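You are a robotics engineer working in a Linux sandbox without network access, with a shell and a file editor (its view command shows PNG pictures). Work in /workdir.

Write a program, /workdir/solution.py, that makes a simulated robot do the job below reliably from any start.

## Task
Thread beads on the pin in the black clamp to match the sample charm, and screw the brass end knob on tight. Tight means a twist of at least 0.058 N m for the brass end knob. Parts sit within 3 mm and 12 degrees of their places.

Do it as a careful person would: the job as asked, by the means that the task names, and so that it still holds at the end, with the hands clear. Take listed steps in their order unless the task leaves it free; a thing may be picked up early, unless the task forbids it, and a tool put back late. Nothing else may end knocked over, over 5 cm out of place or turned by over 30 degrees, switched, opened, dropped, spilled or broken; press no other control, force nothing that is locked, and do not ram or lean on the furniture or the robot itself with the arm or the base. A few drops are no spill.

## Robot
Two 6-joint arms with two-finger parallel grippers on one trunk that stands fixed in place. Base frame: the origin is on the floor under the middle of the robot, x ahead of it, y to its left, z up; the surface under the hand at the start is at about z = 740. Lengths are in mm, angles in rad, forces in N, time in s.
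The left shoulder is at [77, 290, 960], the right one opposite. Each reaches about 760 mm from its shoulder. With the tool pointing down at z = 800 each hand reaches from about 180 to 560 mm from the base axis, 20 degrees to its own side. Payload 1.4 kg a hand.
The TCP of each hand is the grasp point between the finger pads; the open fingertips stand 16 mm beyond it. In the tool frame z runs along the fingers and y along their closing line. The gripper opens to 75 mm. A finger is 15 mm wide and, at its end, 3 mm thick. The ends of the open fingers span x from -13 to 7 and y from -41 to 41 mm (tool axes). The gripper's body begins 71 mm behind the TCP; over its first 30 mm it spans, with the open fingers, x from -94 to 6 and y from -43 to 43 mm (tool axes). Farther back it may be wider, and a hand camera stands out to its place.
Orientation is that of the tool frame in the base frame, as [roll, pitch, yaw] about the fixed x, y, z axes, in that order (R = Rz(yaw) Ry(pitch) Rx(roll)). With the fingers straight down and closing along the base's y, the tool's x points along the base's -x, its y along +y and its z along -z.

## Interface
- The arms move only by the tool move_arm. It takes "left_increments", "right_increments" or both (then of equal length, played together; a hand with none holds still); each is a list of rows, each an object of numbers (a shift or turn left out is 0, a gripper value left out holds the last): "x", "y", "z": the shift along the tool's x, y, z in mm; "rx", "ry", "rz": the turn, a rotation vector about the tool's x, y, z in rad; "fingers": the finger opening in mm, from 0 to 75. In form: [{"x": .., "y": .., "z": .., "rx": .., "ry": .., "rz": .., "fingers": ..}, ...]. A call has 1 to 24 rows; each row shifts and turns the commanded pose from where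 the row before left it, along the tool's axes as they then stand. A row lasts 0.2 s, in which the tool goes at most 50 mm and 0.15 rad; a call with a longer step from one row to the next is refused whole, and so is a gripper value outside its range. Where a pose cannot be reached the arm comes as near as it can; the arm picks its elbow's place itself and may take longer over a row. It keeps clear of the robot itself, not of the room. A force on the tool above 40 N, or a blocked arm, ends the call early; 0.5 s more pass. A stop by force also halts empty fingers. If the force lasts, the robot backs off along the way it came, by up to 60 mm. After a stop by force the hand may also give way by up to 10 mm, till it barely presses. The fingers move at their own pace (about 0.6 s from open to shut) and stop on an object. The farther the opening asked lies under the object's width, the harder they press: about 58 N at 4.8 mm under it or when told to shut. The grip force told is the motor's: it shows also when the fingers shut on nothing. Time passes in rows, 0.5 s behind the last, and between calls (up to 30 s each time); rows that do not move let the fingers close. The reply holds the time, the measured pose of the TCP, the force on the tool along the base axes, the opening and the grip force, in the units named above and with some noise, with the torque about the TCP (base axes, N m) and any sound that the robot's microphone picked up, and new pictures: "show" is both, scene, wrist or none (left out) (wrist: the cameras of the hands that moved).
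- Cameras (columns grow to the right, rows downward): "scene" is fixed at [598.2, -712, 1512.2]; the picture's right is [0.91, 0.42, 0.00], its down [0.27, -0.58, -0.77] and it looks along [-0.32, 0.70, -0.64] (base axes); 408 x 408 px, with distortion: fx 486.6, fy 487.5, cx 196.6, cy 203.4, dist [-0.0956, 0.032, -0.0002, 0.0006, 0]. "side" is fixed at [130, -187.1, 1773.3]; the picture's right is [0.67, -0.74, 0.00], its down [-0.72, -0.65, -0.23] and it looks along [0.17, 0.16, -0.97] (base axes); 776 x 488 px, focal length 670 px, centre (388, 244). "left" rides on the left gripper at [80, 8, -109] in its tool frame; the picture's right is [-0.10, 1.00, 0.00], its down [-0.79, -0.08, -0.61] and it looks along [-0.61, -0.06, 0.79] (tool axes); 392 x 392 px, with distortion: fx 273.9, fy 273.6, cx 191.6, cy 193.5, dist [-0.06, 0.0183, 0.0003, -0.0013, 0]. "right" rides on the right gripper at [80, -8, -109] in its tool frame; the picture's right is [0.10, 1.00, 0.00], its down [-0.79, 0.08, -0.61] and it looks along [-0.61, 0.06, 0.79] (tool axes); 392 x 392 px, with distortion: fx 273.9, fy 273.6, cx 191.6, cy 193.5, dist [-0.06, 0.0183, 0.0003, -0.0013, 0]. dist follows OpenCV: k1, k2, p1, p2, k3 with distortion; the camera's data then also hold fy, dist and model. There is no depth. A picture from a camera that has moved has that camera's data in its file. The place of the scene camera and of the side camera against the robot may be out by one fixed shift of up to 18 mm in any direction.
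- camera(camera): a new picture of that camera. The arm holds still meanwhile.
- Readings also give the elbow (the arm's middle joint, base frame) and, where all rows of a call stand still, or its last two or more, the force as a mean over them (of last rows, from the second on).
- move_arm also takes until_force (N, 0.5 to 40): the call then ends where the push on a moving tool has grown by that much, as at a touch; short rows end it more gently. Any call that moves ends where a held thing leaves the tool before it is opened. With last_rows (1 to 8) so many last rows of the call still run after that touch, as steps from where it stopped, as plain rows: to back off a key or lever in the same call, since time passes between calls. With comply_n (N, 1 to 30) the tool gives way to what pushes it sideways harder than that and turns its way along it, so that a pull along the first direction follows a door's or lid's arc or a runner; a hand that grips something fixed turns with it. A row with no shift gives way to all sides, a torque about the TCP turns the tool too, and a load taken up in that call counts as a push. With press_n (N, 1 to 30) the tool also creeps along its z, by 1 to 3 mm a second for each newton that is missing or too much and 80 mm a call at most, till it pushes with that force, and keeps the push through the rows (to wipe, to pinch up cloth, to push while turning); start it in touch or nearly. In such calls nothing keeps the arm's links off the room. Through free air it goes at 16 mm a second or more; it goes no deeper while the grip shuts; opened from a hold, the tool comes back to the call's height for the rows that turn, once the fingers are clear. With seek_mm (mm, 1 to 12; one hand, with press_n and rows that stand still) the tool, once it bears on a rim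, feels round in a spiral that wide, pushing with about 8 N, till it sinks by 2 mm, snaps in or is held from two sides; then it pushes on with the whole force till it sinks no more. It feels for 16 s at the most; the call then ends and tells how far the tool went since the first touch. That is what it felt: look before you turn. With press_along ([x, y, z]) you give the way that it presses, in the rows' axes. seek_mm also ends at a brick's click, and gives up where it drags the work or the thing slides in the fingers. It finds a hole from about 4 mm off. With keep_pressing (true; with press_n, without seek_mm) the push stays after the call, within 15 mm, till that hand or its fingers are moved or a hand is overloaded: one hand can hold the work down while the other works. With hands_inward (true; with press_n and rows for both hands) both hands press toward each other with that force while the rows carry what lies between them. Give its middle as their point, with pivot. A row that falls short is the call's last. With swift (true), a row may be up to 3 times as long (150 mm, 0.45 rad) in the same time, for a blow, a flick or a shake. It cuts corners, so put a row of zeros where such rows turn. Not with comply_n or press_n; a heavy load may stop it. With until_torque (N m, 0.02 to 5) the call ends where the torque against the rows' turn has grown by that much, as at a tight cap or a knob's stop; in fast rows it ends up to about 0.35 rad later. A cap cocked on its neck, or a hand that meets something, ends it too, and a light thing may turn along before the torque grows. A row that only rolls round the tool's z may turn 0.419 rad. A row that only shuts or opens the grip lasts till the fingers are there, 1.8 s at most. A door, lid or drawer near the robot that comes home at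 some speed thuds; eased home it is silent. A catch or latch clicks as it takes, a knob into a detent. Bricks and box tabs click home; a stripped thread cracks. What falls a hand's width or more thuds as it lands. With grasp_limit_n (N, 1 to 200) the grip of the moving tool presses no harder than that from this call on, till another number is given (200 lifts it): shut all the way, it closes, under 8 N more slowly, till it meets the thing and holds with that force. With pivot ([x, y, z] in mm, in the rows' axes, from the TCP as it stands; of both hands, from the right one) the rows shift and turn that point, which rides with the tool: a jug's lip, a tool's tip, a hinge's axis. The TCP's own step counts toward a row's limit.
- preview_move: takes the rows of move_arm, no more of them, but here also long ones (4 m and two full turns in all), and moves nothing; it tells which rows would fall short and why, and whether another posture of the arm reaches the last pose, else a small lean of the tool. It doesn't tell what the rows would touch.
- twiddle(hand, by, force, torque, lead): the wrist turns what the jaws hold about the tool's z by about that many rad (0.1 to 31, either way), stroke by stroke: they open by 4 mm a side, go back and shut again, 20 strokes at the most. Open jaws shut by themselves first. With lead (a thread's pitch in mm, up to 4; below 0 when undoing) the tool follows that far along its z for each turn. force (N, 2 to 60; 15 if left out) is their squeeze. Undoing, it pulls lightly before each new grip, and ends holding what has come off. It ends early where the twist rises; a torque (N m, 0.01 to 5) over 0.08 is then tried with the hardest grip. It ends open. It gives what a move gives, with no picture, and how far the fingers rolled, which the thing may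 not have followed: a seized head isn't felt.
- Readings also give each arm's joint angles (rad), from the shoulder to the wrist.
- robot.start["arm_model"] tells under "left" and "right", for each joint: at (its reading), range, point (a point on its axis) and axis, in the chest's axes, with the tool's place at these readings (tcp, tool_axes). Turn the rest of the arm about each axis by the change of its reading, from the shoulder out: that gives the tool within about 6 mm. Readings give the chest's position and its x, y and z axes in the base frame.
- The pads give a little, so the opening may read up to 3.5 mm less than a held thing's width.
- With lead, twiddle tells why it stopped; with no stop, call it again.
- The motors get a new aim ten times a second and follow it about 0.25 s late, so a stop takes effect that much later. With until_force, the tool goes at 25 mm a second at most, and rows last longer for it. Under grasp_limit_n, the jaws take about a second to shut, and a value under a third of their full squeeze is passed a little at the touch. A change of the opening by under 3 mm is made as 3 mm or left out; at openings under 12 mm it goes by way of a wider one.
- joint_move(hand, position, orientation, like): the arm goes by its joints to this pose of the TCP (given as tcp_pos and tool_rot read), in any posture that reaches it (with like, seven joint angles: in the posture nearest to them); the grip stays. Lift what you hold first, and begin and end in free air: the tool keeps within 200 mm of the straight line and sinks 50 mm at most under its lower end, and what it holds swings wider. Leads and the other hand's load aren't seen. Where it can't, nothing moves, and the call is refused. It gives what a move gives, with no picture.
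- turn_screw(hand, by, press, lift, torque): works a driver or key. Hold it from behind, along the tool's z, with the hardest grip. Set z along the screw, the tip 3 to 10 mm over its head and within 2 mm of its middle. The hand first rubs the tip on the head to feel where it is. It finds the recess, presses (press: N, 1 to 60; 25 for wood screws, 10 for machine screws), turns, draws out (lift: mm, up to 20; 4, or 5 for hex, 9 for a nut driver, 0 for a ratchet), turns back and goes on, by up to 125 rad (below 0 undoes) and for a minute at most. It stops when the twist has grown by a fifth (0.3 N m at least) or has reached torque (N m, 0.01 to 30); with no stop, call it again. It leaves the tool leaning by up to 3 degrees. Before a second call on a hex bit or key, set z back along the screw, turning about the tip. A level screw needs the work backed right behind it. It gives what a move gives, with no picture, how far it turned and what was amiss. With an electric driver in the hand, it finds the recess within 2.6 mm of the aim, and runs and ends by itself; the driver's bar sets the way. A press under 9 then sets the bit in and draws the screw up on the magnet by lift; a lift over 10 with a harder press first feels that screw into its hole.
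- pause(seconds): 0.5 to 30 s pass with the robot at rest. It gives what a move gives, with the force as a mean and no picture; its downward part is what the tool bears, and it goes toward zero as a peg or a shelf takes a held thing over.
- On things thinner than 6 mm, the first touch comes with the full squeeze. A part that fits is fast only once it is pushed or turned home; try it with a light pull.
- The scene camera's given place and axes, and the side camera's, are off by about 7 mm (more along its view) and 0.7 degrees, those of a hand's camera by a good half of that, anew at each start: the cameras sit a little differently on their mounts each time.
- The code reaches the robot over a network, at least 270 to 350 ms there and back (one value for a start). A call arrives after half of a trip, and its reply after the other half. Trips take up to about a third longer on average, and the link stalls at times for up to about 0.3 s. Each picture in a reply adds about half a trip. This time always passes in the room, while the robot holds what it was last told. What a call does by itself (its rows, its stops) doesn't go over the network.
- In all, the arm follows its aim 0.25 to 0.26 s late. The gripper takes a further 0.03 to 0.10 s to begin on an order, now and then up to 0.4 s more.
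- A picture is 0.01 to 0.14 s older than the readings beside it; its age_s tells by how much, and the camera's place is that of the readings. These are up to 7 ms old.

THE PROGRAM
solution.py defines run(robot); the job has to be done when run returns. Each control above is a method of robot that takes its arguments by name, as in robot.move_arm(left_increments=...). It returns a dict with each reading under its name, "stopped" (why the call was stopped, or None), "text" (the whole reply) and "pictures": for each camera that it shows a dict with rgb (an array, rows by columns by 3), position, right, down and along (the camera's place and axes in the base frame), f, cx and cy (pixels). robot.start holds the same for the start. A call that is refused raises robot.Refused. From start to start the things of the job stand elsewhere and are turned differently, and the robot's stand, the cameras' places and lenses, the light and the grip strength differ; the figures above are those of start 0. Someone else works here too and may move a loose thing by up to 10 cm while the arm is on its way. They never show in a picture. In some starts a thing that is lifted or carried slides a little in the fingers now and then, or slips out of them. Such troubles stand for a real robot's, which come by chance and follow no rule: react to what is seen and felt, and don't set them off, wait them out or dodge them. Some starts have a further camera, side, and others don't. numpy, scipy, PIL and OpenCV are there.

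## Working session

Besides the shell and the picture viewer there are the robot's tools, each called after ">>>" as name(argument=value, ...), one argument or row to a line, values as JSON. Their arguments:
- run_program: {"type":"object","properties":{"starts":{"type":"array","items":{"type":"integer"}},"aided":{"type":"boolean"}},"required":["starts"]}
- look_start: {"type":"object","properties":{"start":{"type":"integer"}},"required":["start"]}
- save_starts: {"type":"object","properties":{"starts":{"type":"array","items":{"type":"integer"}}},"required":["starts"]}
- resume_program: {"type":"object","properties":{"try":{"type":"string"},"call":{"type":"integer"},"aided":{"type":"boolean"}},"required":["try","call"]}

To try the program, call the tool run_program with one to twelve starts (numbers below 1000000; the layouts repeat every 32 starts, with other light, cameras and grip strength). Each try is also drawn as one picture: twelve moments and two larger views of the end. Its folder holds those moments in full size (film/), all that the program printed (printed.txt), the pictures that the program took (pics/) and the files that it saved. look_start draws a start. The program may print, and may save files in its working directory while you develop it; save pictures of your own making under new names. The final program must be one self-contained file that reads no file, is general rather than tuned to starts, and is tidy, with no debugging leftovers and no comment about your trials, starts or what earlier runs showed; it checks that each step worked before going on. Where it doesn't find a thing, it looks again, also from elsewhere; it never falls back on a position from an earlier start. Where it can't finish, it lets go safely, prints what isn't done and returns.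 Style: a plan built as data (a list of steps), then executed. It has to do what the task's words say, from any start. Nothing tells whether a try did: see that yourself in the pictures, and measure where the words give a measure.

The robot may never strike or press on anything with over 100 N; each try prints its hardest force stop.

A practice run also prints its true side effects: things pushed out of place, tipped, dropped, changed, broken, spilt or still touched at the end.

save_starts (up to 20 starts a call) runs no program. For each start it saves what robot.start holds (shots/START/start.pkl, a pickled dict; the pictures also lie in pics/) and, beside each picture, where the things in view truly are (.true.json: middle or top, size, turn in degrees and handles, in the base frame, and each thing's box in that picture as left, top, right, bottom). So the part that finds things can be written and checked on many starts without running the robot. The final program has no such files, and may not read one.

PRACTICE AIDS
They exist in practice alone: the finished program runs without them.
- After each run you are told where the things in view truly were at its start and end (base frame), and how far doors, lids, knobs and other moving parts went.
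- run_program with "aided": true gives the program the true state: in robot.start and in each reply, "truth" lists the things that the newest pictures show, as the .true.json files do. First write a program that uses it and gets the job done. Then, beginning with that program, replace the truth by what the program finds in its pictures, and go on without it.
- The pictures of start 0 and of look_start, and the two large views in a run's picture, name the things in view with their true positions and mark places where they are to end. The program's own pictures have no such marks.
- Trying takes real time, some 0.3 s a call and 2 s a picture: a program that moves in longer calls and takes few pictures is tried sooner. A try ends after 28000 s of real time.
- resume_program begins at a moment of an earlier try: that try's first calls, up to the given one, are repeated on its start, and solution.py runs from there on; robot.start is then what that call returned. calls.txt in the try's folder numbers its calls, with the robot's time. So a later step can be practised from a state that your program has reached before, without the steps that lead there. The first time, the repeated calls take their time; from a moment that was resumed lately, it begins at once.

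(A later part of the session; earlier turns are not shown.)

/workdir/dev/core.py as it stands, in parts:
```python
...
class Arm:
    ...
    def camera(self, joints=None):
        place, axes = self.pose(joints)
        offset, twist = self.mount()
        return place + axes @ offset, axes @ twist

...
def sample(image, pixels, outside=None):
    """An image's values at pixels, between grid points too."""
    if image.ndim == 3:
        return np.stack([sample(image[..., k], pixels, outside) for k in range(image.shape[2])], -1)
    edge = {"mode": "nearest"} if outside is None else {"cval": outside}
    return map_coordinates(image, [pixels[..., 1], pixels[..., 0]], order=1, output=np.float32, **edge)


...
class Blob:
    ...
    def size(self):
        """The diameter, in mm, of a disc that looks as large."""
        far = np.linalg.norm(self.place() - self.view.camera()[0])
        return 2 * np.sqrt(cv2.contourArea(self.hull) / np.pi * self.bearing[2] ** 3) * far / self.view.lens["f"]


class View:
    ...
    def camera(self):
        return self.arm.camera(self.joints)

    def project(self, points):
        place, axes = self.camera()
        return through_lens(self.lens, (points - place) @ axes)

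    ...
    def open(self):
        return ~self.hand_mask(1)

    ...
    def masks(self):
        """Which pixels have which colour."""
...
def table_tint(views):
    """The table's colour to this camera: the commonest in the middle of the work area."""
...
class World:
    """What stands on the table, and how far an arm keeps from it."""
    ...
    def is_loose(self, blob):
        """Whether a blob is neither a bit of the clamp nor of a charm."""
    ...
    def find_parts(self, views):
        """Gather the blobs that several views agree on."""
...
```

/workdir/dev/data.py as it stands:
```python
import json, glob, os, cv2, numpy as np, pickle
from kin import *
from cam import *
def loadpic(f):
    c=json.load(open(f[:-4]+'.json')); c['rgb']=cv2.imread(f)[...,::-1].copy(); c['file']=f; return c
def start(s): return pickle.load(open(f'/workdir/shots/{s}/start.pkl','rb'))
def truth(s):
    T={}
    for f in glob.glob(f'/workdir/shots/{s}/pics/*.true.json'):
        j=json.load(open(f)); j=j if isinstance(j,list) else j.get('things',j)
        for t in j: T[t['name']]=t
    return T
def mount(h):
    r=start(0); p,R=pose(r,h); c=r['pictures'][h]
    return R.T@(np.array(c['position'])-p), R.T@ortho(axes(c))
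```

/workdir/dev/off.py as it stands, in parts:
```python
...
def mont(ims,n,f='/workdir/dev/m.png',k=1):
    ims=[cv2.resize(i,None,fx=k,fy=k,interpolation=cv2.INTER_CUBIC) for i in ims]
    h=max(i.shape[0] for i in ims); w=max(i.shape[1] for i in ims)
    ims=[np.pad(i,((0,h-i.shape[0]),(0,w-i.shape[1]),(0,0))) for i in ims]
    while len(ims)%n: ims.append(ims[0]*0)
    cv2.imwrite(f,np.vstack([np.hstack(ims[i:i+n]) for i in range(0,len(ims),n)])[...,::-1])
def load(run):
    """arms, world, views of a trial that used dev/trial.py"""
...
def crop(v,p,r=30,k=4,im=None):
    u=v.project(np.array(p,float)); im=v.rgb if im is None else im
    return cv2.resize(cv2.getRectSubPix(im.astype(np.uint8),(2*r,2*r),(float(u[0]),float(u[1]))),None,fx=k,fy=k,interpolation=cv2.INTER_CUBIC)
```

```bash
cd /workdir; cat src/g_plan.py src/k_job.py; cat dev/trial.py dev/off.py dev/t32.py dev/build.py
```

```text
# ---------------------------------------------------------------- choosing how to hold a part

HOVER = 35.0                                  # over a part on the table, or over the pin
PITCHES = deg(np.arange(-28, 49, 4))


@dataclass(eq=False)
class Grip:
    """A way to take a part; once it is taken, how it sits in the hand."""
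    arm: Arm
    part: Part
    yaw: float
    pitch: float
    held: np.ndarray        # the part's middle, in tool axes
    opening: float
    cost: float

    @property
    def axes(self):
        return aim(self.yaw, self.pitch)

    @cached_property
    def part_axes(self):
        """The part's axes in the tool frame."""
        return self.axes.T @ self.part.axes

    @property
    def mouth(self):
        """The lower end of an upright part's hole, in tool axes."""
        return self.held - self.part.shape.below * self.part_axes[:, 2]


def rest_height(shape, axes):
    """How high a shape's middle lies when it rests turned like this."""
    return -(shape.corners @ axes[2]).min()


def hold_point(height, pitch):
    """Where between the pads to hold a middle that lies this high, so that the fingertips just clear the ground."""
    across = 0.5 + 4 * np.sin(pitch)
    corner = np.maximum((7 - across) * np.sin(pitch), (-6 - across) * np.sin(pitch))
    deep = np.maximum(16 - (height - 1.6 - corner) / np.cos(pitch), 9.5)
    return np.stack([across, np.zeros_like(across), deep], -1)


def pose_cost(world, arm, middles, axes, held, opening, without, rises):
    """What speaks against holding tool points held at middles and at rises over them; infinite where it can't be done."""
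    places = middles - np.einsum("nij,nj->ni", axes, np.broadcast_to(held, (len(axes), 3)))
    stack = np.array([arm.solve(places + rise * UP, axes) for rise in rises])
    limit = joint_room(stack).min(0)
    room = np.full(len(axes), -1.0)
    able = limit > deg(3)
    if able.any():
        room[able] = np.min([world.clearance(arm, joints[able], opening, without, graze=True) for joints in stack], axis=0)
    with np.errstate(invalid="ignore"):
        cost = 3 * np.exp(-room.clip(0) / 5) + 3 * np.exp(-limit.clip(0) / deg(6)) + 0.5 * (stack[0, :, 4:] ** 2).sum(1)
    return np.where(room > 0, cost, np.inf)


def grips(world, arm, part):
    """All ways in which the arm can take the part, with the closing line square to its hole."""
    axis = part.axes[:, 2]
    if axis[2] < 0.999:
        yaws = np.arctan2(axis[1], axis[0]) + deg([0, 180])
    elif part.shape is CUBE:
        yaws = np.arctan2(part.axes[1, 0], part.axes[0, 0]) + deg([0, 90, 180, 270])
    else:
        yaws = deg(np.arange(-180, 180, 10))
    yaws, pitches, _ = box(yaws, PITCHES, [0]).T
    height = rest_height(part.shape, part.axes)
    middle = np.r_[part.middle[:2], world.floor(part.middle[None])[0] + height]
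    held = hold_point(height, pitches)
    found = []
    for spare, penalty in ((14, 0), (8, 1.5)):
        opening = part.shape.width + spare
        costs = pose_cost(world, arm, middle, aim(yaws, pitches), held, opening, (part,), (0, 15, HOVER))
        costs = costs + penalty + 0.3 * (held[:, 2] - 9.5)
        found += [Grip(arm, part, yaws[i], pitches[i], held[i], opening, costs[i]) for i in np.flatnonzero(costs < np.inf)]
    return found


def pin_yaw(world, arm, shape, pitch, held):
    """The best yaw at which to hold a part over the pin, across the other hand's line of sight, and its cost."""
    other, = (each for each in world.arms if each is not arm)
    wish = (heading(arm, world.pin) + heading(other, world.pin)) / 2 - arm.side * deg(45)
    yaws = wish + deg(np.arange(-60, 61, 10))
    middle = np.r_[world.pin, PIN_TIP + shape.below]
    costs = pose_cost(world, arm, middle, aim(yaws, pitch), held, shape.width + 14, ("pin",), (0, HOVER, -20))
    behind = (world.sample - world.pin) @ turn(2, yaws)[:, :2, :2]
    costs = costs + ((yaws - wish) / deg(25)) ** 2 + 2 * ((behind[:, 0] > 0) & (np.abs(behind[:, 1]) < 40))
    return yaws[costs.argmin()], costs.min()


def grip_for_pin(world, part):
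    """The best grip of an upright part with which it can also be set on the pin, or None."""
    best, least = None, np.inf
    for arm in world.arms:
        at_pin = {}
        for grip in sorted(grips(world, arm, part), key=lambda grip: grip.cost):
            if grip.pitch not in at_pin:
                at_pin[grip.pitch] = pin_yaw(world, arm, part.shape, grip.pitch, grip.held)[1]
            cost = grip.cost + at_pin[grip.pitch] + ((grip.pitch - deg(20)) / deg(25)) ** 2
            if cost < least:
                best, least = grip, cost
    return best


# ---------------------------------------------------------------- the job

PARKED = deg([20, -2, 5, -8, 0, 0])
SURVEY = ((230, 290, 0, 0), (420, 300, 25, 8), (620, 290, -20, 0), (630, 110, 25, -8), (470, 140, -35, 0),
          (560, -40, -10, 0), (380, 10, 15, -10), (300, -90, 20, 0), (200, 60, -10, 10), (300, 130, 35, 0))

GRIP, GAP, WATCH = 20.0, 7.0, 75
say = print


class Job:
    def __init__(self, robot):
        self.arms = [Arm(robot, name) for name in SIDES]
        self.world = World(self.arms)
        self.views = []
        self.stack_top = COLLAR

    def park(self, arm):
        goal = PARKED * (arm.side, 1, 1, 1, 1, 1)
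        if np.abs(arm.joints - goal).max() > deg(4):
            arm.follow(self.world.route(arm, goal))

    def go(self, arm, goal, without=()):
        """Take one arm to joint readings by a clear way, the other one being parked."""
        for other in self.arms:
            if other is not arm:
                self.park(other)
        arm.follow(self.world.route(arm, goal, without))

    def look(self, arm, target, swing, pitch, distance, aside=0.0):
        joints = self.world.viewpoint(arm, target, heading(arm, target) + swing, pitch, distance, aside)[0]
        if joints is None:
            raise Trouble(f"the {arm.name} hand finds no place to look from")
        self.go(arm, joints)
        return arm.look()

    def get_ready(self):
        for arm in self.arms:
            arm.jump(arm.joints)
            place, axes = arm.pose()
            if place[2] < SAMPLE_TOP + 60:
                arm.line(np.r_[place[:2], SAMPLE_TOP + 75], aim(np.arctan2(-axes[0, 1], axes[1, 1]), deg(5)))
            if arm.reading("width") < WIDE - 2:
                arm.fingers(WIDE)

    def survey(self):
        """Look over the table with both hands, learn the arms' errors and find the things."""
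        world, views = self.world, []
        for arm in self.arms:
            own = [self.look(arm, np.array([x, y * arm.side, TABLE]), deg(swing * arm.side), deg(-12), 330, deg(aside * arm.side))
                   for x, y, swing, aside in SURVEY]
            arm.table_tint = table_tint(own)
            views += own
        self.views = views
        calibrate(self.arms, views, lambda blob: True)
        world.find_fixtures(views)
        calibrate(self.arms, views, world.is_loose, (7, 5, 4, 3, 3))
        world.find_fixtures(views)
        world.find_boards(views)
        world.find_parts(views)

    def other(self, arm):
        return self.arms[arm is self.arms[0]]

    def best_looker(self, target, swings, pitch, distance):
        return min(self.arms, key=lambda arm: np.linalg.norm(target - shoulder(arm.side)) / 100 + sum(
            self.world.viewpoint(arm, target, heading(arm, target) + swing, pitch, distance)[1] for swing in swings))

    def inspect(self, part, arm=None):
        """Look at a part from three sides to learn its shape, its axes and its place."""
        swings = deg([-50, 0, 50])
        arm = arm or self.best_looker(part.middle, swings, deg(5), 170)
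        views, spots = [], []
        for swing in swings:
            view = self.look(arm, part.middle, swing, deg(5), 170)
            pixel, fill = colour_spot(view, part.colour, part.middle, 14)
            if fill > 0.1:
                views.append(view)
                spots.append(moved_to(view, part.middle, pixel))
        if len(views) < 2:
            raise Trouble(f"the {part.colour} part is no longer where it was")
        shapes = BEAD_SHAPES + (KNOB,) * (part.colour == "gold")
        part.shape, part.axes, places, fault = recognise(views, spots, part.colour, shapes)
        height = self.world.floor(part.middle[None])[0] + rest_height(part.shape, part.axes)
        part.middle, miss = meet(views, places, np.r_[part.middle[:2], height], (10, 10, 1.0))
        say("inspect", arm.name, part.colour, part.shape.name, part.middle, "tilt %.0f fault %.2f miss %.1f" % (np.degrees(np.arccos(part.axes[2, 2])), fault, miss))

    def sight(self, arm, part, span):
        """Correct the part's place by one more picture."""
        view = arm.look()
        pixel, fill = colour_spot(view, part.colour, part.middle, span)
        place, fault = place_in(view, part.shape, moved_to(view, part.middle, pixel), part.axes, 5, part.colour)
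        if fill < 0.1:
            raise Trouble(f"the {part.colour} part is no longer where it was")
        before = part.middle
        part.middle = meet([view], [place], part.middle, (3, 3, 0.7))[0]
        say(" sight", part.middle - before, "fill %.2f fault %.2f" % (fill, fault))

    def pick(self, grip):
        arm, part = grip.arm, grip.part
        arm.fingers(grip.opening)
        self.go(arm, arm.solve(part.middle + HOVER * UP, grip.axes, grip.held), without=(part,))
        self.sight(arm, part, 12)
        arm.line(part.middle + 14 * UP, grip.axes, grip.held, step=10)
        self.sight(arm, part, 6)
        arm.line(part.middle + 1.5 * UP, grip.axes, grip.held, step=6)
        self.sight(arm, part, 6)
        across = turn(2, grip.yaw).T
        ok = arm.settle(part.middle, grip.held, across / np.array([[1.2], [0.6], [1.0]]))
        say(" at", ok, across @ (arm.point(grip.held) - part.middle), arm.reading("force"))
        place, axes = arm.pose()
        grip.held, grip.part_axes = (part.middle - place) @ axes * (1, 0, 1), axes.T @ part.axes
        width = arm.fingers(0, GRIP)
        say(" width", width, arm.reading("grasp_force"))
        if abs(width - part.shape.width) > 3:
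            raise Trouble(f"the fingers did not close on the {part.colour} part as they should")
        self.world.parts.remove(part)
        arm.line(arm.point(grip.held) + HOVER * UP, grip.axes, grip.held, step=10)
        self.check_hold(grip, arm.look())

    def check_hold(self, grip, view):
        """See how the part sits between the fingers."""
        part, (place, axes) = grip.part, grip.arm.pose(view.joints)
        middle = place + axes @ grip.held
        seen, fault = place_in(view, part.shape, middle, axes @ grip.part_axes, 8, part.colour)
        say(" hold", grip.held, (seen - middle) @ axes, "fault %.2f" % fault)
        grip.held = (seen - place) @ axes
        return seen

    def watch(self, arm, yaw):
        """Set the other hand's camera to look at the pin's tip across the arm's own line of sight."""
        other = self.other(arm)
        joints = self.world.viewpoint(other, np.r_[self.world.pin, PIN_TIP + 10], yaw + arm.side * deg(WATCH), deg(35), 230, leeway=deg(24))[0]
        if joints is None:
            raise Trouble(f"the {other.name} hand finds no place to watch the pin from")
        other.follow(self.world.route(other, joints))

    def find_tip(self, grip, tip, span):
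        """Where the pin's tip is for the arm that holds a part near it, from both hands' pictures of the two."""
        arm, part = grip.arm, grip.part
        own, side = arm.look(), self.other(arm).look()
        middle = self.check_hold(grip, own)
        foot = np.r_[tip[:2], self.stack_top]
        (own_tip, own_clear), (side_tip, side_clear) = (pin_tip_in(view, tip, foot, reach) for view, reach in ((own, span), (side, 8)))
        side_middle, fault = place_in(side, part.shape, middle + side_tip - own_tip, arm.pose()[1] @ grip.part_axes, 6,
                                      part.colour, side.hand_mask(1, arm))
        rows, values = [np.eye(3) / 4], [(tip - middle) / 4]
        for view, offset, loose in ((own, own_tip - middle, 0.4), (side, side_tip - side_middle, 1.0)):
            ray = unit((tip + middle) / 2 - view.camera()[0])
            level = unit(np.cross(ray, UP))
            rows.append(np.array([level / 0.12, np.cross(level, ray) / loose]))
            values.append(rows[-1] @ offset)
        offset = np.linalg.lstsq(np.vstack(rows), np.concatenate(values), rcond=None)[0]
        say(" tip", middle + offset, "offset", offset, "clear %.2f %.2f fault %.2f" % (own_clear, side_clear, fault), (np.vstack(rows) @ offset - np.concatenate(values))[3:], side_tip - own_tip)
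        return middle + offset

    def set_on_pin(self, grip, depth):
        """Line the held part's hole up with the pin, and lower it till the pin is depth deep in it."""
        arm, world = grip.arm, self.world
        yaw = pin_yaw(world, arm, grip.part.shape, grip.pitch, grip.held)[0]
        axes, tip = aim(yaw, grip.pitch), np.r_[world.pin, PIN_TIP]
        self.go(arm, arm.solve(tip + HOVER * UP, axes, grip.mouth))
        self.watch(arm, yaw)
        arm.line(tip + 16 * UP, axes, grip.mouth, step=8)
        tip = self.find_tip(grip, tip, 8)
        for attempt in range(4):
            for _ in range(6):
                way = arm.slopes(grip.mouth)[:, 1]
                slant = np.array([[1, 0, -way[0] / way[2]], [0, 1, -way[1] / way[2]], [0, 0, 1]])
                scale = slant / np.array([[0.3], [0.3], [2.5]])
                goal = tip + GAP * way / way[2]
                miss = slant @ (goal - arm.point(grip.mouth))
                say(" miss", miss)
                if np.hypot(*miss[:2]) < 0.45 and abs(miss[2]) < 3:
                    break
                arm.settle(goal, grip.mouth, scale, tries=4)
                tip = self.find_tip(grip, tip, 4)
            arm.sink(arm.point(grip.mouth)[2] - tip[2] + depth, grip.mouth)
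            deep = tip[2] - arm.point(grip.mouth)[2]
            say(" SUNK %.1f" % deep, arm.reading("mean force"))
            if deep > 0.55 * depth:
                return axes, tip
            arm.sink(-GAP - deep, grip.mouth)
            tip = self.find_tip(grip, tip, 6)
        raise Trouble("the pin does not go into the hole")

    def thread(self, grip):
        arm, shape = grip.arm, grip.part.shape
        axes, tip = self.set_on_pin(grip, 10)
        low = max(self.stack_top + 4, PIN_TIP - 55)
        arm.line(np.r_[self.world.pin + (tip[:2] - self.world.pin), tip[2] + low - PIN_TIP], axes, grip.mouth, step=8)
        say(" low", arm.point(grip.mouth) - tip, arm.reading("mean force"))
        arm.fingers(shape.width + 20)
        arm.line(tip + HOVER * UP, axes, grip.mouth, step=15)
        self.stack_top += shape.below + shape.above
        self.other(arm).look()
"""helpers for trials: logs the views for offline use"""
import core as C, numpy as np, pickle, time, traceback
from arm import watchdog
np.set_printoptions(precision=2,suppress=True,linewidth=200)
LOG=[]; TAG=['']; TRUTH={}
_look=C.Arm.look
def note(r):
    for t in r.get('truth',[]): TRUTH[t['name']]=t
def look(self):
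    r=self.robot.camera(camera=self.name); note(r)
    v=C.View(self,r['pictures'][self.name]); v.index=len(LOG)+1
    LOG.append(dict(arm=self.name,joints=v.joints,opening=v.opening,errors=self.errors.copy(),tint=self.table_tint,tag=TAG[0],truth={t['name']:t for t in r.get('truth',[])},width=self.reading('width')))
    return v
C.Arm.look=look
def save(**k): pickle.dump(dict(views=LOG,**k),open('log.pkl','wb'))
SENT=[]
_send=C.Arm.send
def send(self,rows,via=None,**o):
    before=self.joints.copy(); t=self.reply['t']
    try: _send(self,rows,via,**o)
    finally: SENT.append(dict(arm=self.name,before=before,command=self.command.copy(),after=self.joints.copy(),rows=len(rows),tag=TAG[0],force=self.reply.get(self.name+'_mean force'),torque=self.reading('wrist_torque'),t=self.reply['t']))
C.Arm.send=send
def save(**k): pickle.dump(dict(views=LOG,sent=SENT,**k),open('log.pkl','wb'))
"""offline helpers"""
import core as C, numpy as np, glob, cv2, pickle, time
from data import loadpic, truth, start
np.set_printoptions(precision=2,suppress=True,linewidth=200)
class Fake:
    def __init__(s,n): s.start=start(n%32)
def arms(n):
    r=Fake(n); return [C.Arm(r,h) for h in C.SIDES]
def views(run,A,sel=slice(1,None)):
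    V=[]
    for a in A:
        for f in sorted(glob.glob(f'{run}/pics/*_{a.name}.png'))[sel]:
            v=C.View(a,loadpic(f)); moved=v.joints-a.joints; a.play=np.clip(a.play-moved,-C.PLAY,C.PLAY); a.joints=v.joints.copy(); v.joints=v.joints+a.play; a_play=a.play; a.play=np.zeros(6); V.append(v)
    return V
COL=dict(red=(255,0,0),teal=(0,255,200),blue=(0,0,255),gold=(255,255,0),cream=(255,0,255))
def draw(v,k=1):
    im=v.rgb.astype(np.uint8).copy()
    cs=cv2.findContours(v.hand_mask(0).astype(np.uint8),cv2.RETR_LIST,cv2.CHAIN_APPROX_NONE)[0]; cv2.drawContours(im,cs,-1,(0,255,0),1)
    for b in v.blobs: cv2.circle(im,tuple(int(x) for x in b.pixel),14,COL[b.colour],1)
    return im
def mont(ims,n,f='/workdir/dev/m.png',k=1):
    ims=[cv2.resize(i,None,fx=k,fy=k,interpolation=cv2.INTER_CUBIC) for i in ims]
    h=max(i.shape[0] for i in ims); w=max(i.shape[1] for i in ims)
    ims=[np.pad(i,((0,h-i.shape[0]),(0,w-i.shape[1]),(0,0))) for i in ims]
    while len(ims)%n: ims.append(ims[0]*0)
    cv2.imwrite(f,np.vstack([np.hstack(ims[i:i+n]) for i in range(0,len(ims),n)])[...,::-1])
def load(run):
    """arms, world, views of a trial that used dev/trial.py"""
    run=f'/workdir/runs/{run}' if not run.startswith('/') else run
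    L=pickle.load(open(run+'/log.pkl','rb')); s=int(run.split('start')[1]); A=arms(s); by={a.name:a for a in A}
    files=[f for f in sorted(glob.glob(run+'/pics/*.png')) if f.endswith(('left.png','right.png')) and not f.split('/')[-1].startswith('000')]
    assert len(files)==len(L['views']),(len(files),len(L['views']))
    V=[]
    for f,m in zip(files,L['views']):
        a=by[m['arm']]; v=C.View(a,loadpic(f)); v.joints=m['joints']; v.opening=m['opening']; v.tag=m['tag']; v.meta=m; v.file=f; V.append(v)
        a.errors=m['errors']; a.table_tint=m['tint']
    W=C.World(A); W.pin,W.sample,W.boards=L['pin'],L['sample'],L['boards']
    return A,W,V,L
def crop(v,p,r=30,k=4,im=None):
    u=v.project(np.array(p,float)); im=v.rgb if im is None else im
    return cv2.resize(cv2.getRectSubPix(im.astype(np.uint8),(2*r,2*r),(float(u[0]),float(u[1]))),None,fx=k,fy=k,interpolation=cv2.INTER_CUBIC)
from off import *
import sys
from core import *
SH=dict(round=ROUND,barrel=BARREL,knob=KNOB,cube=CUBE)
def depth(side,shape,colour,middle,axes,way,hand,opening,mode=0):
    pixels,normals=outline(side,shape,middle,axes,64)
    place,tool=hand
    near=max(hand_pieces(round(opening))[:2],key=lambda p:(tool@p.mean(0))@(side.camera()[0]-middle))
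    mask=np.zeros(side.light.shape,np.uint8); fill_hull(mask,side.project(place+near@tool.T),1)
    shown=sample(cv2.dilate(mask,disc(2)),pixels)<0.5
    pixels,normals=pixels[shown],normals[shown]
    steps=box(np.arange(-7,7.01,0.1),np.arange(-1.5,1.51,0.25),[0])[:,:2]
    shifts=side.project(middle+steps@np.array([way,UP]))-side.project(middle)
    moved=pixels+shifts[:,None]
    st=edge_strength(side,moved,normals); sc=st/(st+(0.1 if mode else 0.05))
    inside,outside=(sample(side.masks[colour],moved+k*normals) for k in(-1.5,2.5))
    dark=sample(side.masks['black'],moved-1.5*normals)
    if colour=='cream': sc=sc*(1-dark)
    else: sc=sc*(0.3+0.7*inside)*(1-0.5*outside)+0.1*(inside-outside)
    total=sc.sum(1)/(len(pixels)+4)-0.02*steps[:,1]**2-0.0005*steps[:,0]**2
    i=total.argmax(); st=steps[i].copy(); G=(side.project(middle+np.array([way,UP]))-side.project(middle))
    for span in (1.5,1.0):
        px=pixels+st@G; off,trust=edges(side,px,normals,span); D=normals@G.T; off=off+D@st
        if colour=='cream': trust=trust*(1-sample(side.masks['black'],px-2*normals))
        else: trust=trust*sample(side.masks[colour],px-2.5*normals)*(1-0.8*sample(side.masks['black'],px+2*normals))
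        for _ in range(4):
            w=D.T*trust/(1+((off-D@st)/(0.3*span))**2); N=w@D+np.diag([0.01,0.3]); st=np.linalg.solve(N,w@off)
    return st,0.3*np.sqrt(np.linalg.inv(N)[0,0]),pixels+st@G,shown.mean()
if __name__=='__main__':
  ims=[]
  for s in (3,10,20):
    A,W,V,L=load(f'015_start{s}')
    for n,h in L['held'].items():
        if h['colour']=='red' and 'knob' in n: continue
        vs=[v for v in V if v.tag=='watch '+n]; own=vs[-1]; arm=own.arm; place,tool=arm.pose(own.joints); shape=SH[h['shape']]; axes=tool@h['part_axes']
        mid,f=place_in(own,shape,place+tool@h['held'],axes,8,h['colour']); tip=np.r_[W.pin,900]; foot=np.r_[W.pin,783]
        ot,oc=pin_tip_in(own,tip,foot,8); way=unit(ot-own.camera()[0]); out=[]; row=[]
        for v in vs[1:-1]:
            stp,sc=pin_tip_in(v,tip,foot,8); sh=stp-ot
            r=unit(mid-v.camera()[0]); az=abs(np.degrees(wrap(np.arctan2(r[1],r[0])-np.arctan2(way[1],way[0]))))
            st,score,px,frac=depth(v,shape,h['colour'],mid+sh,axes,way,(place+sh,tool),h['opening'])
            out.append('%3.0f:%5.1f %4.1f %.2f%s'%(az,st[0],st[1],score,'!' if sc<0.6 else ' '))
        print(s,n[:10].ljust(10),'%.2f %.1f'%(f,oc),'|'.join(out))
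import glob,sys
src=''.join(open(f).read() for f in sorted(glob.glob('/workdir/src/[a-z]_*.py')))
open('/workdir/dev/core.py','w').write(src.rstrip()+'\n')
```

View /workdir/start0/pics/000_side.png

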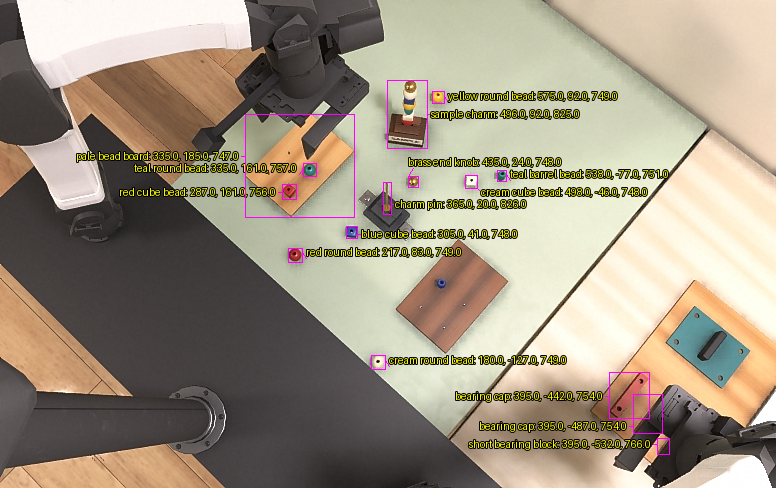

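```bash
cd /workdir; cat runs/014_start3/solution.py; echo ------; cat runs/015_start3/solution.py; cat dev/mock.py dev/t38.py dev/t25.py; nproc; free -g
```

```text
import sys; sys.path.insert(0,'/workdir/dev')
from trial import *
deg=C.deg
ORDER=[('red',C.ROUND),('cream',C.CUBE),('teal',C.BARREL),('gold',C.ROUND),('blue',C.CUBE),('cream',C.ROUND)]
NAMES=['red round bead','cream cube bead','teal barrel bead','yellow round bead','blue cube bead','cream round bead']
def tr(n):
    t=TRUTH.get(n); return t and (t['centre'],t['yaw'],t['tilt'])
def run(robot):
    watchdog(2400); note(robot.start); J=C.Job(robot); W=J.world
    try:
        J.get_ready(); TAG[0]='survey'; J.survey()
        print('pin',W.pin,tr('charm pin'),len(W.parts),'parts')
        for (colour,shape),n in zip(ORDER,NAMES):
            print('=====',n,tr(n)); TAG[0]=n
            off=np.r_[W.pin-TRUTH['charm pin']['centre'][:2],0]
            part=min(W.parts,key=lambda p:np.linalg.norm(p.middle-TRUTH[n]['centre']-off))
            J.inspect(part)
            grip=C.grip_for_pin(W,part); print(grip.arm.name,np.degrees([grip.yaw,grip.pitch]),grip.held,grip.opening)
            TAG[0]='pick '+n; J.pick(grip); print(' true',tr(n))
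            TAG[0]='thread '+n; J.thread(grip); print(' true',tr(n),tr('charm pin'))
    except Exception: traceback.print_exc(file=sys.stdout)
    save(pin=W.pin,sample=W.sample,boards=W.boards,truth=TRUTH)
------
import sys; sys.path.insert(0,'/workdir/dev')
from trial import *
deg=C.deg; C.say=lambda *a:None
NAMES=['red round bead','cream cube bead','teal barrel bead','yellow round bead','blue cube bead','cream round bead','brass end knob']
def tr(n):
    t=TRUTH.get(n); return t and (t['centre'],t['yaw'],t['tilt'])
def run(robot):
    watchdog(2400); note(robot.start); J=C.Job(robot); W=J.world; HELD={}; rnd=np.random.default_rng(1)
    try:
        J.get_ready(); TAG[0]='survey'; J.survey()
        for n in NAMES:
            TAG[0]=n
            off=np.r_[W.pin-TRUTH['charm pin']['centre'][:2],0]
            part=min(W.parts,key=lambda p:np.linalg.norm(p.middle-TRUTH[n]['centre']-off))
            J.inspect(part)
            grip=C.grip_for_pin(W,part); arm=grip.arm; other=J.other(arm)
            TAG[0]='pick '+n; J.pick(grip)
            yaw=C.pin_yaw(W,arm,part.shape,grip.pitch,grip.held)[0]; axes=C.aim(yaw,grip.pitch); tip=np.r_[W.pin,900]
            J.go(arm,arm.solve(tip+35*C.UP,axes,grip.mouth)); arm.line(tip+20*C.UP,axes,grip.mouth,step=8)
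            TAG[0]='steps'
            for i in range(6): arm.settle(tip+[rnd.normal()*1.0,rnd.normal()*1.0,20],grip.mouth,(0.3,0.3,2.5),tries=3)
            arm.line(tip+11*C.UP,axes,grip.mouth,step=8); arm.relax()
            TAG[0]='watch '+n; arm.look()
            for az,pitch in ((45,35),(60,20),(60,35),(60,50),(75,35),(90,35),(115,35),(135,30)):
                j=W.viewpoint(other,tip+10*C.UP,yaw+arm.side*deg(az),deg(pitch),230,leeway=deg(9))[0]
                if j is None: continue
                try: other.follow(W.route(other,j))
                except C.Trouble as e: print(e); continue
                other.look()
            arm.look(); HELD[n]=dict(held=grip.held,part_axes=grip.part_axes,shape=part.shape.name,colour=part.colour,joints=arm.joints+arm.play,opening=arm.opening,arm=arm.name)
            TAG[0]='back'; J.park(other); arm.line(tip+40*C.UP,axes,grip.mouth)
            J.go(arm,arm.solve(part.middle+35*C.UP,grip.axes,grip.held)); arm.line(part.middle,grip.axes,grip.held,step=6); arm.fingers(grip.opening)
            arm.line(part.middle+35*C.UP,grip.axes,grip.held); arm.look(); W.parts.append(part); print(n,tr(n))
    except Exception: traceback.print_exc(file=sys.stdout)
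    save(pin=W.pin,sample=W.sample,boards=W.boards,truth=TRUTH,held=HELD)
"""dry run of a trial program against a robot that only follows its commands"""
import sys, importlib.util, os, pickle
sys.path.insert(0,'/workdir/dev')
from kin import *
class Mock:
    class Refused(Exception): pass
    def __init__(s,n):
        s.start=pickle.load(open(f'/workdir/shots/{n}/start.pkl','rb')); s.p={h:pose(s.start,h) for h in SIDE}; s.n=0
        import data; s.start['truth']=list(data.truth(n).values())
    def rep(s):
        s.n+=1; r=dict(s.start); r['stopped']=None
        for h in SIDE: r[h+'_tcp_pos']=list(s.p[h][0]); r[h+'_tool_rot']=list(Rot.from_matrix(s.p[h][1]).as_euler('xyz')); r[h+'_mean force']=[0,0,0]
        return r
    def joint_move(s,hand,position,orientation): s.p[hand]=(np.array(position),Rot.from_euler('xyz',orientation).as_matrix()); return s.rep()
    def move_arm(s,**k):
        for h in SIDE:
            rows=k.get(h+'_increments')
            if rows is None: continue
            assert 1<=len(rows)<=24
            for w in rows:
                p,R=s.p[h]; d=np.array([w.get(c,0) for c in 'xyz']); v=np.array([w.get(c,0) for c in ('rx','ry','rz')])
                assert np.linalg.norm(d)<=50 and np.linalg.norm(v)<=0.15,(d,v)
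                s.p[h]=(p+R@d,R@Rot.from_rotvec(v).as_matrix())
        return s.rep()
    def camera(s,**k): return s.rep()
    def pause(s,**k): return s.rep()
    def preview_move(s,**k): return s.rep()
if __name__=='__main__':
    sp=importlib.util.spec_from_file_location('sol','/workdir/solution.py'); m=importlib.util.module_from_spec(sp); sp.loader.exec_module(m)
    os.makedirs('/tmp/mock',exist_ok=True); os.chdir('/tmp/mock')
    for n in sys.argv[1:]:
        r=Mock(int(n)); m.run(r); print('mock',n,'calls',r.n)
from off import *
from core import *
import sys
run,n=sys.argv[1:3]
A,W,V,L=load(run); c=np.array([v.meta['truth'][n]['centre'] for v in V if n in v.meta['truth']][0]); ims=[]; col={'brass':'gold','yellow':'gold'}.get(n.split()[0],n.split()[0])
for v in V:
    u=v.project(c)
    if v.tag=='survey' and (u>8).all() and (u<384).all():
        b=[b for b in v.blobs if np.linalg.norm(b.pixel-u)<14]; print([(x.colour,round(x.size()),W.is_loose(x)) for x in b],end=' ')
        m=v.rgb.copy()*0.3; m[v.masks[col]]=(255,255,0); m[v.masks['board']]=(160,60,0); m[v.masks['table']]=(0,90,0)
        ims.append(np.vstack([crop(v,c,r=24,k=3),crop(v,c,r=24,k=3,im=m)]))
mont(ims,12)
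# planner feasibility on the true layouts
from off import *
SH=dict(round=C.ROUND,barrel=C.BARREL,knob=C.KNOB,cube=C.CUBE)
NEED=['red round bead','cream cube bead','teal barrel bead','yellow round bead','blue cube bead','cream round bead','brass end knob']
def world(s):
    T=truth(s); A=arms(s); W=C.World(A)
    for a in A: a.joints=C.PARKED*(a.side,1,1,1,1,1)
    for r in glob.glob(f'/workdir/runs/013_start{s}/log.pkl')[:1]: T={**pickle.load(open(r,'rb'))['truth'],**T}
    if 'charm pin' not in T: return None,None
    W.pin=np.array(T['charm pin']['centre'][:2]); W.sample=np.array(T['sample charm']['centre'][:2]) if 'sample charm' in T else W.pin+[140,50]
    P={}
    for n,t in T.items():
        if 'bead board' in n: W.boards.append((np.array(t['centre'][:2]),C.turn(2,C.deg(t['yaw']))[:2,:2].T))
        if n.endswith('bead') or 'knob' in n:
            w=n.split(); P[n]=C.Part(w[0],np.array(t['centre']),shape=SH['knob' if 'knob' in w else w[1]],axes=C.turn(2,C.deg(t['yaw']))); P[n].tilt=t['tilt']; W.parts.append(P[n])
    return W,P
if __name__=='__main__':
  for s in range(32):
    W,P=world(s); out=[]; t=time.process_time()
    if W is None: continue
    for n in NEED:
        if n not in P: out.append('   ?    '); continue
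        g=C.grip_for_pin(W,P[n]); W.parts.remove(P[n])
        out.append('%s%3.0f %3.1f'%(g.arm.name[0],np.degrees(g.pitch),g.cost) if g else 'NONE %s'%P[n].middle[:2].astype(int))
    print(s,W.pin.astype(int),' | '.join(out),'%.1fs'%(time.process_time()-t))
2
               total        used        free      shared  buff/cache   available
Mem:               3           0           3           0           0           3
Swap:              0           0           0
```

```bash
cd /workdir; ls runs/*/log.pkl | tr '\n' ' '; cat > dev/t39.py <<'EOF'
# survey part finding on all saved surveys
from off import *
from core import *
import sys
tot=0
for f in sorted(glob.glob('/workdir/runs/*/log.pkl')):
    run=f.split('/')[-2]
    if len(sys.argv)>1 and not any(run.startswith(a) for a in sys.argv[1:]): continue
    try: A,W,V,L=load(run)
    except Exception as e: print(run,'skip',type(e)); continue
    V=[v for v in V if v.tag=='survey'][:20]
    if len(V)<20 or W.pin is None: continue
    T={}
    for v in V:
        for n,t in v.meta['truth'].items(): T.setdefault(n,t)
    T={**L['truth'],**T}
    W.find_parts(V); off=np.r_[W.pin-T['charm pin']['centre'][:2],0]; out=[]; used=set()
    for n,t in sorted(T.items()):
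        if not(n.endswith('bead') or 'knob' in n): continue
        col={'brass':'gold','yellow':'gold'}.get(n.split()[0],n.split()[0])
        c=[p for p in W.parts if p.colour==col and np.linalg.norm((p.middle-t['centre']-off)[:2])<16]
        used|=set(c); out.append('%s%s:%d'%(n[0],n.split()[1][0],sum(p.count for p in c)))
    print(run.ljust(12),' '.join(out),'| extra',[(p.colour,p.count,p.middle[:2].astype(int).tolist()) for p in W.parts if p not in used])
EOF
cd dev; timeout 550 python t39.py
```

```text
runs/003_start0/log.pkl runs/004_start1/log.pkl runs/004_start9/log.pkl runs/005_start0/log.pkl runs/006_start0/log.pkl runs/007_start0/log.pkl runs/008_start0/log.pkl runs/009_start0/log.pkl runs/010_start0/log.pkl runs/012_start3/log.pkl runs/013_start0/log.pkl runs/013_start11/log.pkl runs/013_start15/log.pkl runs/013_start16/log.pkl runs/013_start18/log.pkl runs/013_start19/log.pkl runs/013_start21/log.pkl runs/013_start23/log.pkl runs/013_start25/log.pkl runs/013_start26/log.pkl runs/013_start31/log.pkl runs/013_start5/log.pkl runs/014_start12/log.pkl runs/014_start3/log.pkl runs/015_start10/log.pkl runs/015_start13/log.pkl runs/015_start20/log.pkl runs/015_start3/log.pkl runs/016_start10/log.pkl runs/016_start20/log.pkl 003_start0 skip <class 'TypeError'>
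004_start1 skip <class 'TypeError'>
004_start9 skip <class 'TypeError'>
005_start0 skip <class 'TypeError'>
006_start0 skip <class 'TypeError'>
007_start0 skip <class 'TypeError'>
008_start0 skip <class 'TypeError'>
009_start0 skip <class 'TypeError'>
010_start0 skip <class 'TypeError'>
012_start3 skip <class 'TypeError'>
013_start0   bb:7 bc:11 be:9 cc:7 cr:4 rc:7 rr:6 tb:10 tr:7 yr:9 | extra []
013_start11  bb:8 bc:9 be:10 cc:7 cr:11 rc:5 rr:7 tb:8 tr:7 yr:6 | extra []
013_start15  bb:7 bc:7 be:8 cc:4 cr:11 rc:4 rr:10 tb:8 tr:5 yr:7 | extra []
013_start16  bb:10 bc:6 be:6 cc:5 cr:9 rc:4 rr:6 tb:9 tr:3 yr:10 | extra []
013_start18  bb:6 bc:10 be:3 cc:5 cr:4 rc:8 rr:8 tb:11 tr:9 yr:8 | extra []
013_start19  bb:10 bc:3 be:6 cc:7 cr:9 rc:4 rr:7 tb:7 tr:5 yr:6 | extra []
013_start21  bb:7 bc:10 be:4 cc:3 cr:10 rc:6 rr:5 tb:6 tr:8 yr:2 | extra []
013_start23  bb:7 bc:7 be:5 cc:0 cr:6 rc:6 rr:9 tb:7 tr:5 yr:9 | extra []
013_start25  bb:10 bc:11 be:7 cc:5 cr:10 rc:7 rr:5 tb:9 tr:6 yr:7 | extra []
013_start26  bb:10 bc:11 be:4 cc:4 cr:9 rc:6 rr:7 tb:10 tr:6 yr:8 | extra []
013_start31  bb:9 bc:4 be:9 cc:11 cr:10 rc:3 rr:2 tb:6 tr:5 yr:7 | extra []
013_start5   bb:8 bc:9 be:3 cc:4 cr:2 rc:9 rr:5 tb:10 tr:10 yr:6 | extra []
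014_start12  bb:8 bc:9 be:8 cc:8 cr:10 rc:8 rr:9 tb:11 tr:9 yr:5 | extra []
014_start3   bb:8 bc:11 be:2 cc:9 cr:11 rc:10 rr:4 tb:5 tr:7 yr:10 | extra []
015_start10  bb:9 bc:9 be:0 cc:4 cr:10 rc:7 rr:7 tb:9 tr:7 yr:2 | extra []Traceback (most recent call last):
  File "/workdir/dev/t39.py", line 17, in <module>
    W.find_parts(V); off=np.r_[W.pin-T['charm pin']['centre'][:2],0]; out=[]; used=set()
    ~~~~~~~~~~~~^^^
  File "/workdir/dev/core.py", line 742, in find_parts
    blobs = [blob for view in views for blob in view.blobs if self.is_loose(blob)]
                                                ^^^^^^^^^^
    val = self.func(instance)
  File "/workdir/dev/core.py", line 504, in blobs
    mask = self.masks[colour].astype(np.uint8)
           ^^^^^^^^^^
    val = self.func(instance)
  File "/workdir/dev/core.py", line 486, in masks
    red, blue = np.moveaxis(self.raw_tint - self.arm.table_tint, -1, 0)
                            ~~~~~~~~~~~~~~^~~~~~~~~~~~~~~~~~~~~
TypeError: unsupported operand type(s) for -: 'float' and 'NoneType'
```

```bash
cd /workdir/dev; python - <<'EOF'
import re
s=open('off.py').read()
s=s.replace("""    W=C.World(A); W.pin""","""    for a in A:
        own=[v for v in V if v.arm is a][:10]
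        if a.table_tint is None and own: a.table_tint=C.table_tint(own)
    W=C.World(A); W.pin""")
open('off.py','w').write(s)
EOF
cat > t38.py <<'EOF'
from off import *
from core import *
import sys
rows=[]
for run,n in zip(sys.argv[1::2],sys.argv[2::2]):
  A,W,V,L=load(run); T=L['truth']; c=np.array([v.meta['truth'][n]['centre'] for v in V if n in v.meta['truth']][0]); ims=[]; col={'brass':'gold','yellow':'gold'}.get(n.split()[0],n.split()[0])
  c=c+np.r_[W.pin-T['charm pin']['centre'][:2],0]
  for v in V[:20]:
    u=v.project(c)
    if (u>8).all() and (u<384).all() and sample(v.open,u[None])[0]>0.5:
        b=[b for b in v.blobs if np.linalg.norm(b.pixel-u)<14]
        m=v.rgb.copy()*0.3; m[v.masks['board']]=(160,60,0); m[v.masks['table']]=(0,90,0); m[v.masks[col]]=(255,255,0)
        im=np.vstack([crop(v,c,r=20,k=2),crop(v,c,r=20,k=2,im=m)])
        cv2.putText(im,v.arm.name[0]+' '+''.join('%s%d%s'%(x.colour[0],x.size(),'' if W.is_loose(x) else '!') for x in b),(2,12),0,0.45,(255,0,255),1)
        ims.append(im)
  rows+=(ims+[ims[0]*0]*14)[:14]
mont(rows,14)
EOF
timeout 300 python t38.py 015_start10 'yellow round bead' 013_start21 'yellow round bead' 013_start31 'red round bead' 013_start5 'cream round bead' 014_start3 'brass end knob' 013_start23 'cream cube bead'
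```

```text
(no output)
```

View /workdir/dev/m.png

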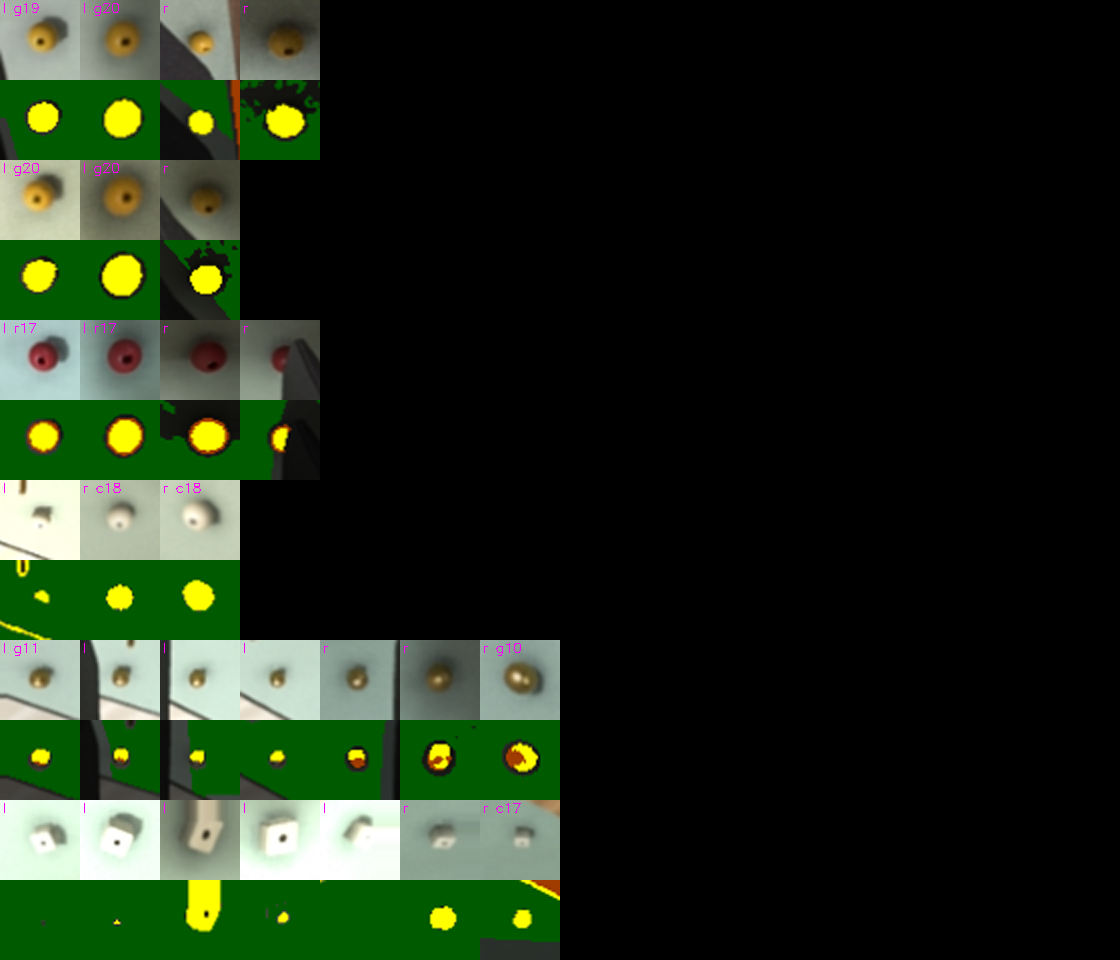

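```bash
cd /workdir/dev; cat > t40.py <<'EOF'
from off import *
from core import *
for run in ['013_start23','013_start5','013_start21','013_start0']:
  A,W,V,L=load(run); T=L['truth']
  print(run,[a.table_tint for a in A])
  for n in ['cream cube bead','cream round bead']:
    c=np.array([v.meta['truth'][n]['centre'] for v in V if n in v.meta['truth']][0])+np.r_[W.pin-T['charm pin']['centre'][:2],0]
    out=[]
    for v in V:
      u=v.project(c)
      if (u>30).all() and (u<360).all() and sample(v.open,u[None])[0]>0.5 and v.arm.name=='left':
        s=274/np.linalg.norm(c-v.camera()[0]); a=np.linspace(0,6.28,24); ring=np.c_[np.cos(a),np.sin(a)]
        i=np.median(sample(v.rgb,u+ring*4.5*s),0); o=np.median(sample(v.rgb,u+ring*22*s),0)
        out.append('%s/%s'%(i.astype(int).tolist(),o.astype(int).tolist()))
    print(' ',n,' '.join(out[:7]).replace(', ',','))
EOF
timeout 300 python t40.py
```

```text
013_start23 [array([-0.05, -0.1 ], dtype=float32), array([-0.13, -0.11], dtype=float32)]
  cream cube bead [253,254,248]/[225,253,226] [254,255,251]/[240,254,244] [255,254,251]/[227,253,227] [187,182,157]/[118,129,110] [210,208,177]/[178,203,179] [254,254,249]/[218,248,221] [115,112,90]/[106,115,97]
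  cream round bead [243,242,224]/[252,254,253] [229,229,199]/[254,254,254] [202,196,168]/[201,227,202] [245,244,222]/[235,254,240] [252,251,232]/[254,254,254] [126,132,107]/[254,254,255] [136,144,116]/[254,254,254]
013_start5 [array([-0.04, -0.13], dtype=float32), array([-0.06, -0.14], dtype=float32)]
  cream cube bead [255,255,252]/[249,254,227] [255,254,247]/[214,222,197] [242,239,213]/[181,191,164] [140,126,102]/[105,108,89] [162,146,122]/[144,150,127] [247,240,216]/[200,211,182]
  cream round bead [237,233,208]/[250,254,227]
013_start21 [array([-0.03, -0.16], dtype=float32), array([-0.05, -0.16], dtype=float32)]
  cream cube bead [225,225,196]/[191,198,167] [234,234,211]/[216,222,190] [240,244,217]/[206,212,180] [224,223,196]/[190,197,165] [206,206,178]/[182,189,159] [169,149,116]/[164,168,136] [196,175,140]/[170,177,144]
  cream round bead [180,168,130]/[224,231,197] [235,232,199]/[223,230,200] [243,232,199]/[237,245,212] [197,194,161]/[212,219,189] [211,203,170]/[211,217,187] [223,207,162]/[242,250,212]
013_start0 [array([-0.02, -0.12], dtype=float32), array([-0.03, -0.13], dtype=float32)]
  cream cube bead [236,230,217]/[215,220,198] [193,190,172]/[225,229,207] [232,228,218]/[211,217,192] [244,243,226]/[212,219,192] [142,133,103]/[219,223,200] [116,109,81]/[156,161,139] [177,169,148]/[209,216,189]
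  cream round bead [216,198,166]/[238,243,226] [126,123,97]/[195,203,181] [94,92,69]/[198,208,182]
```

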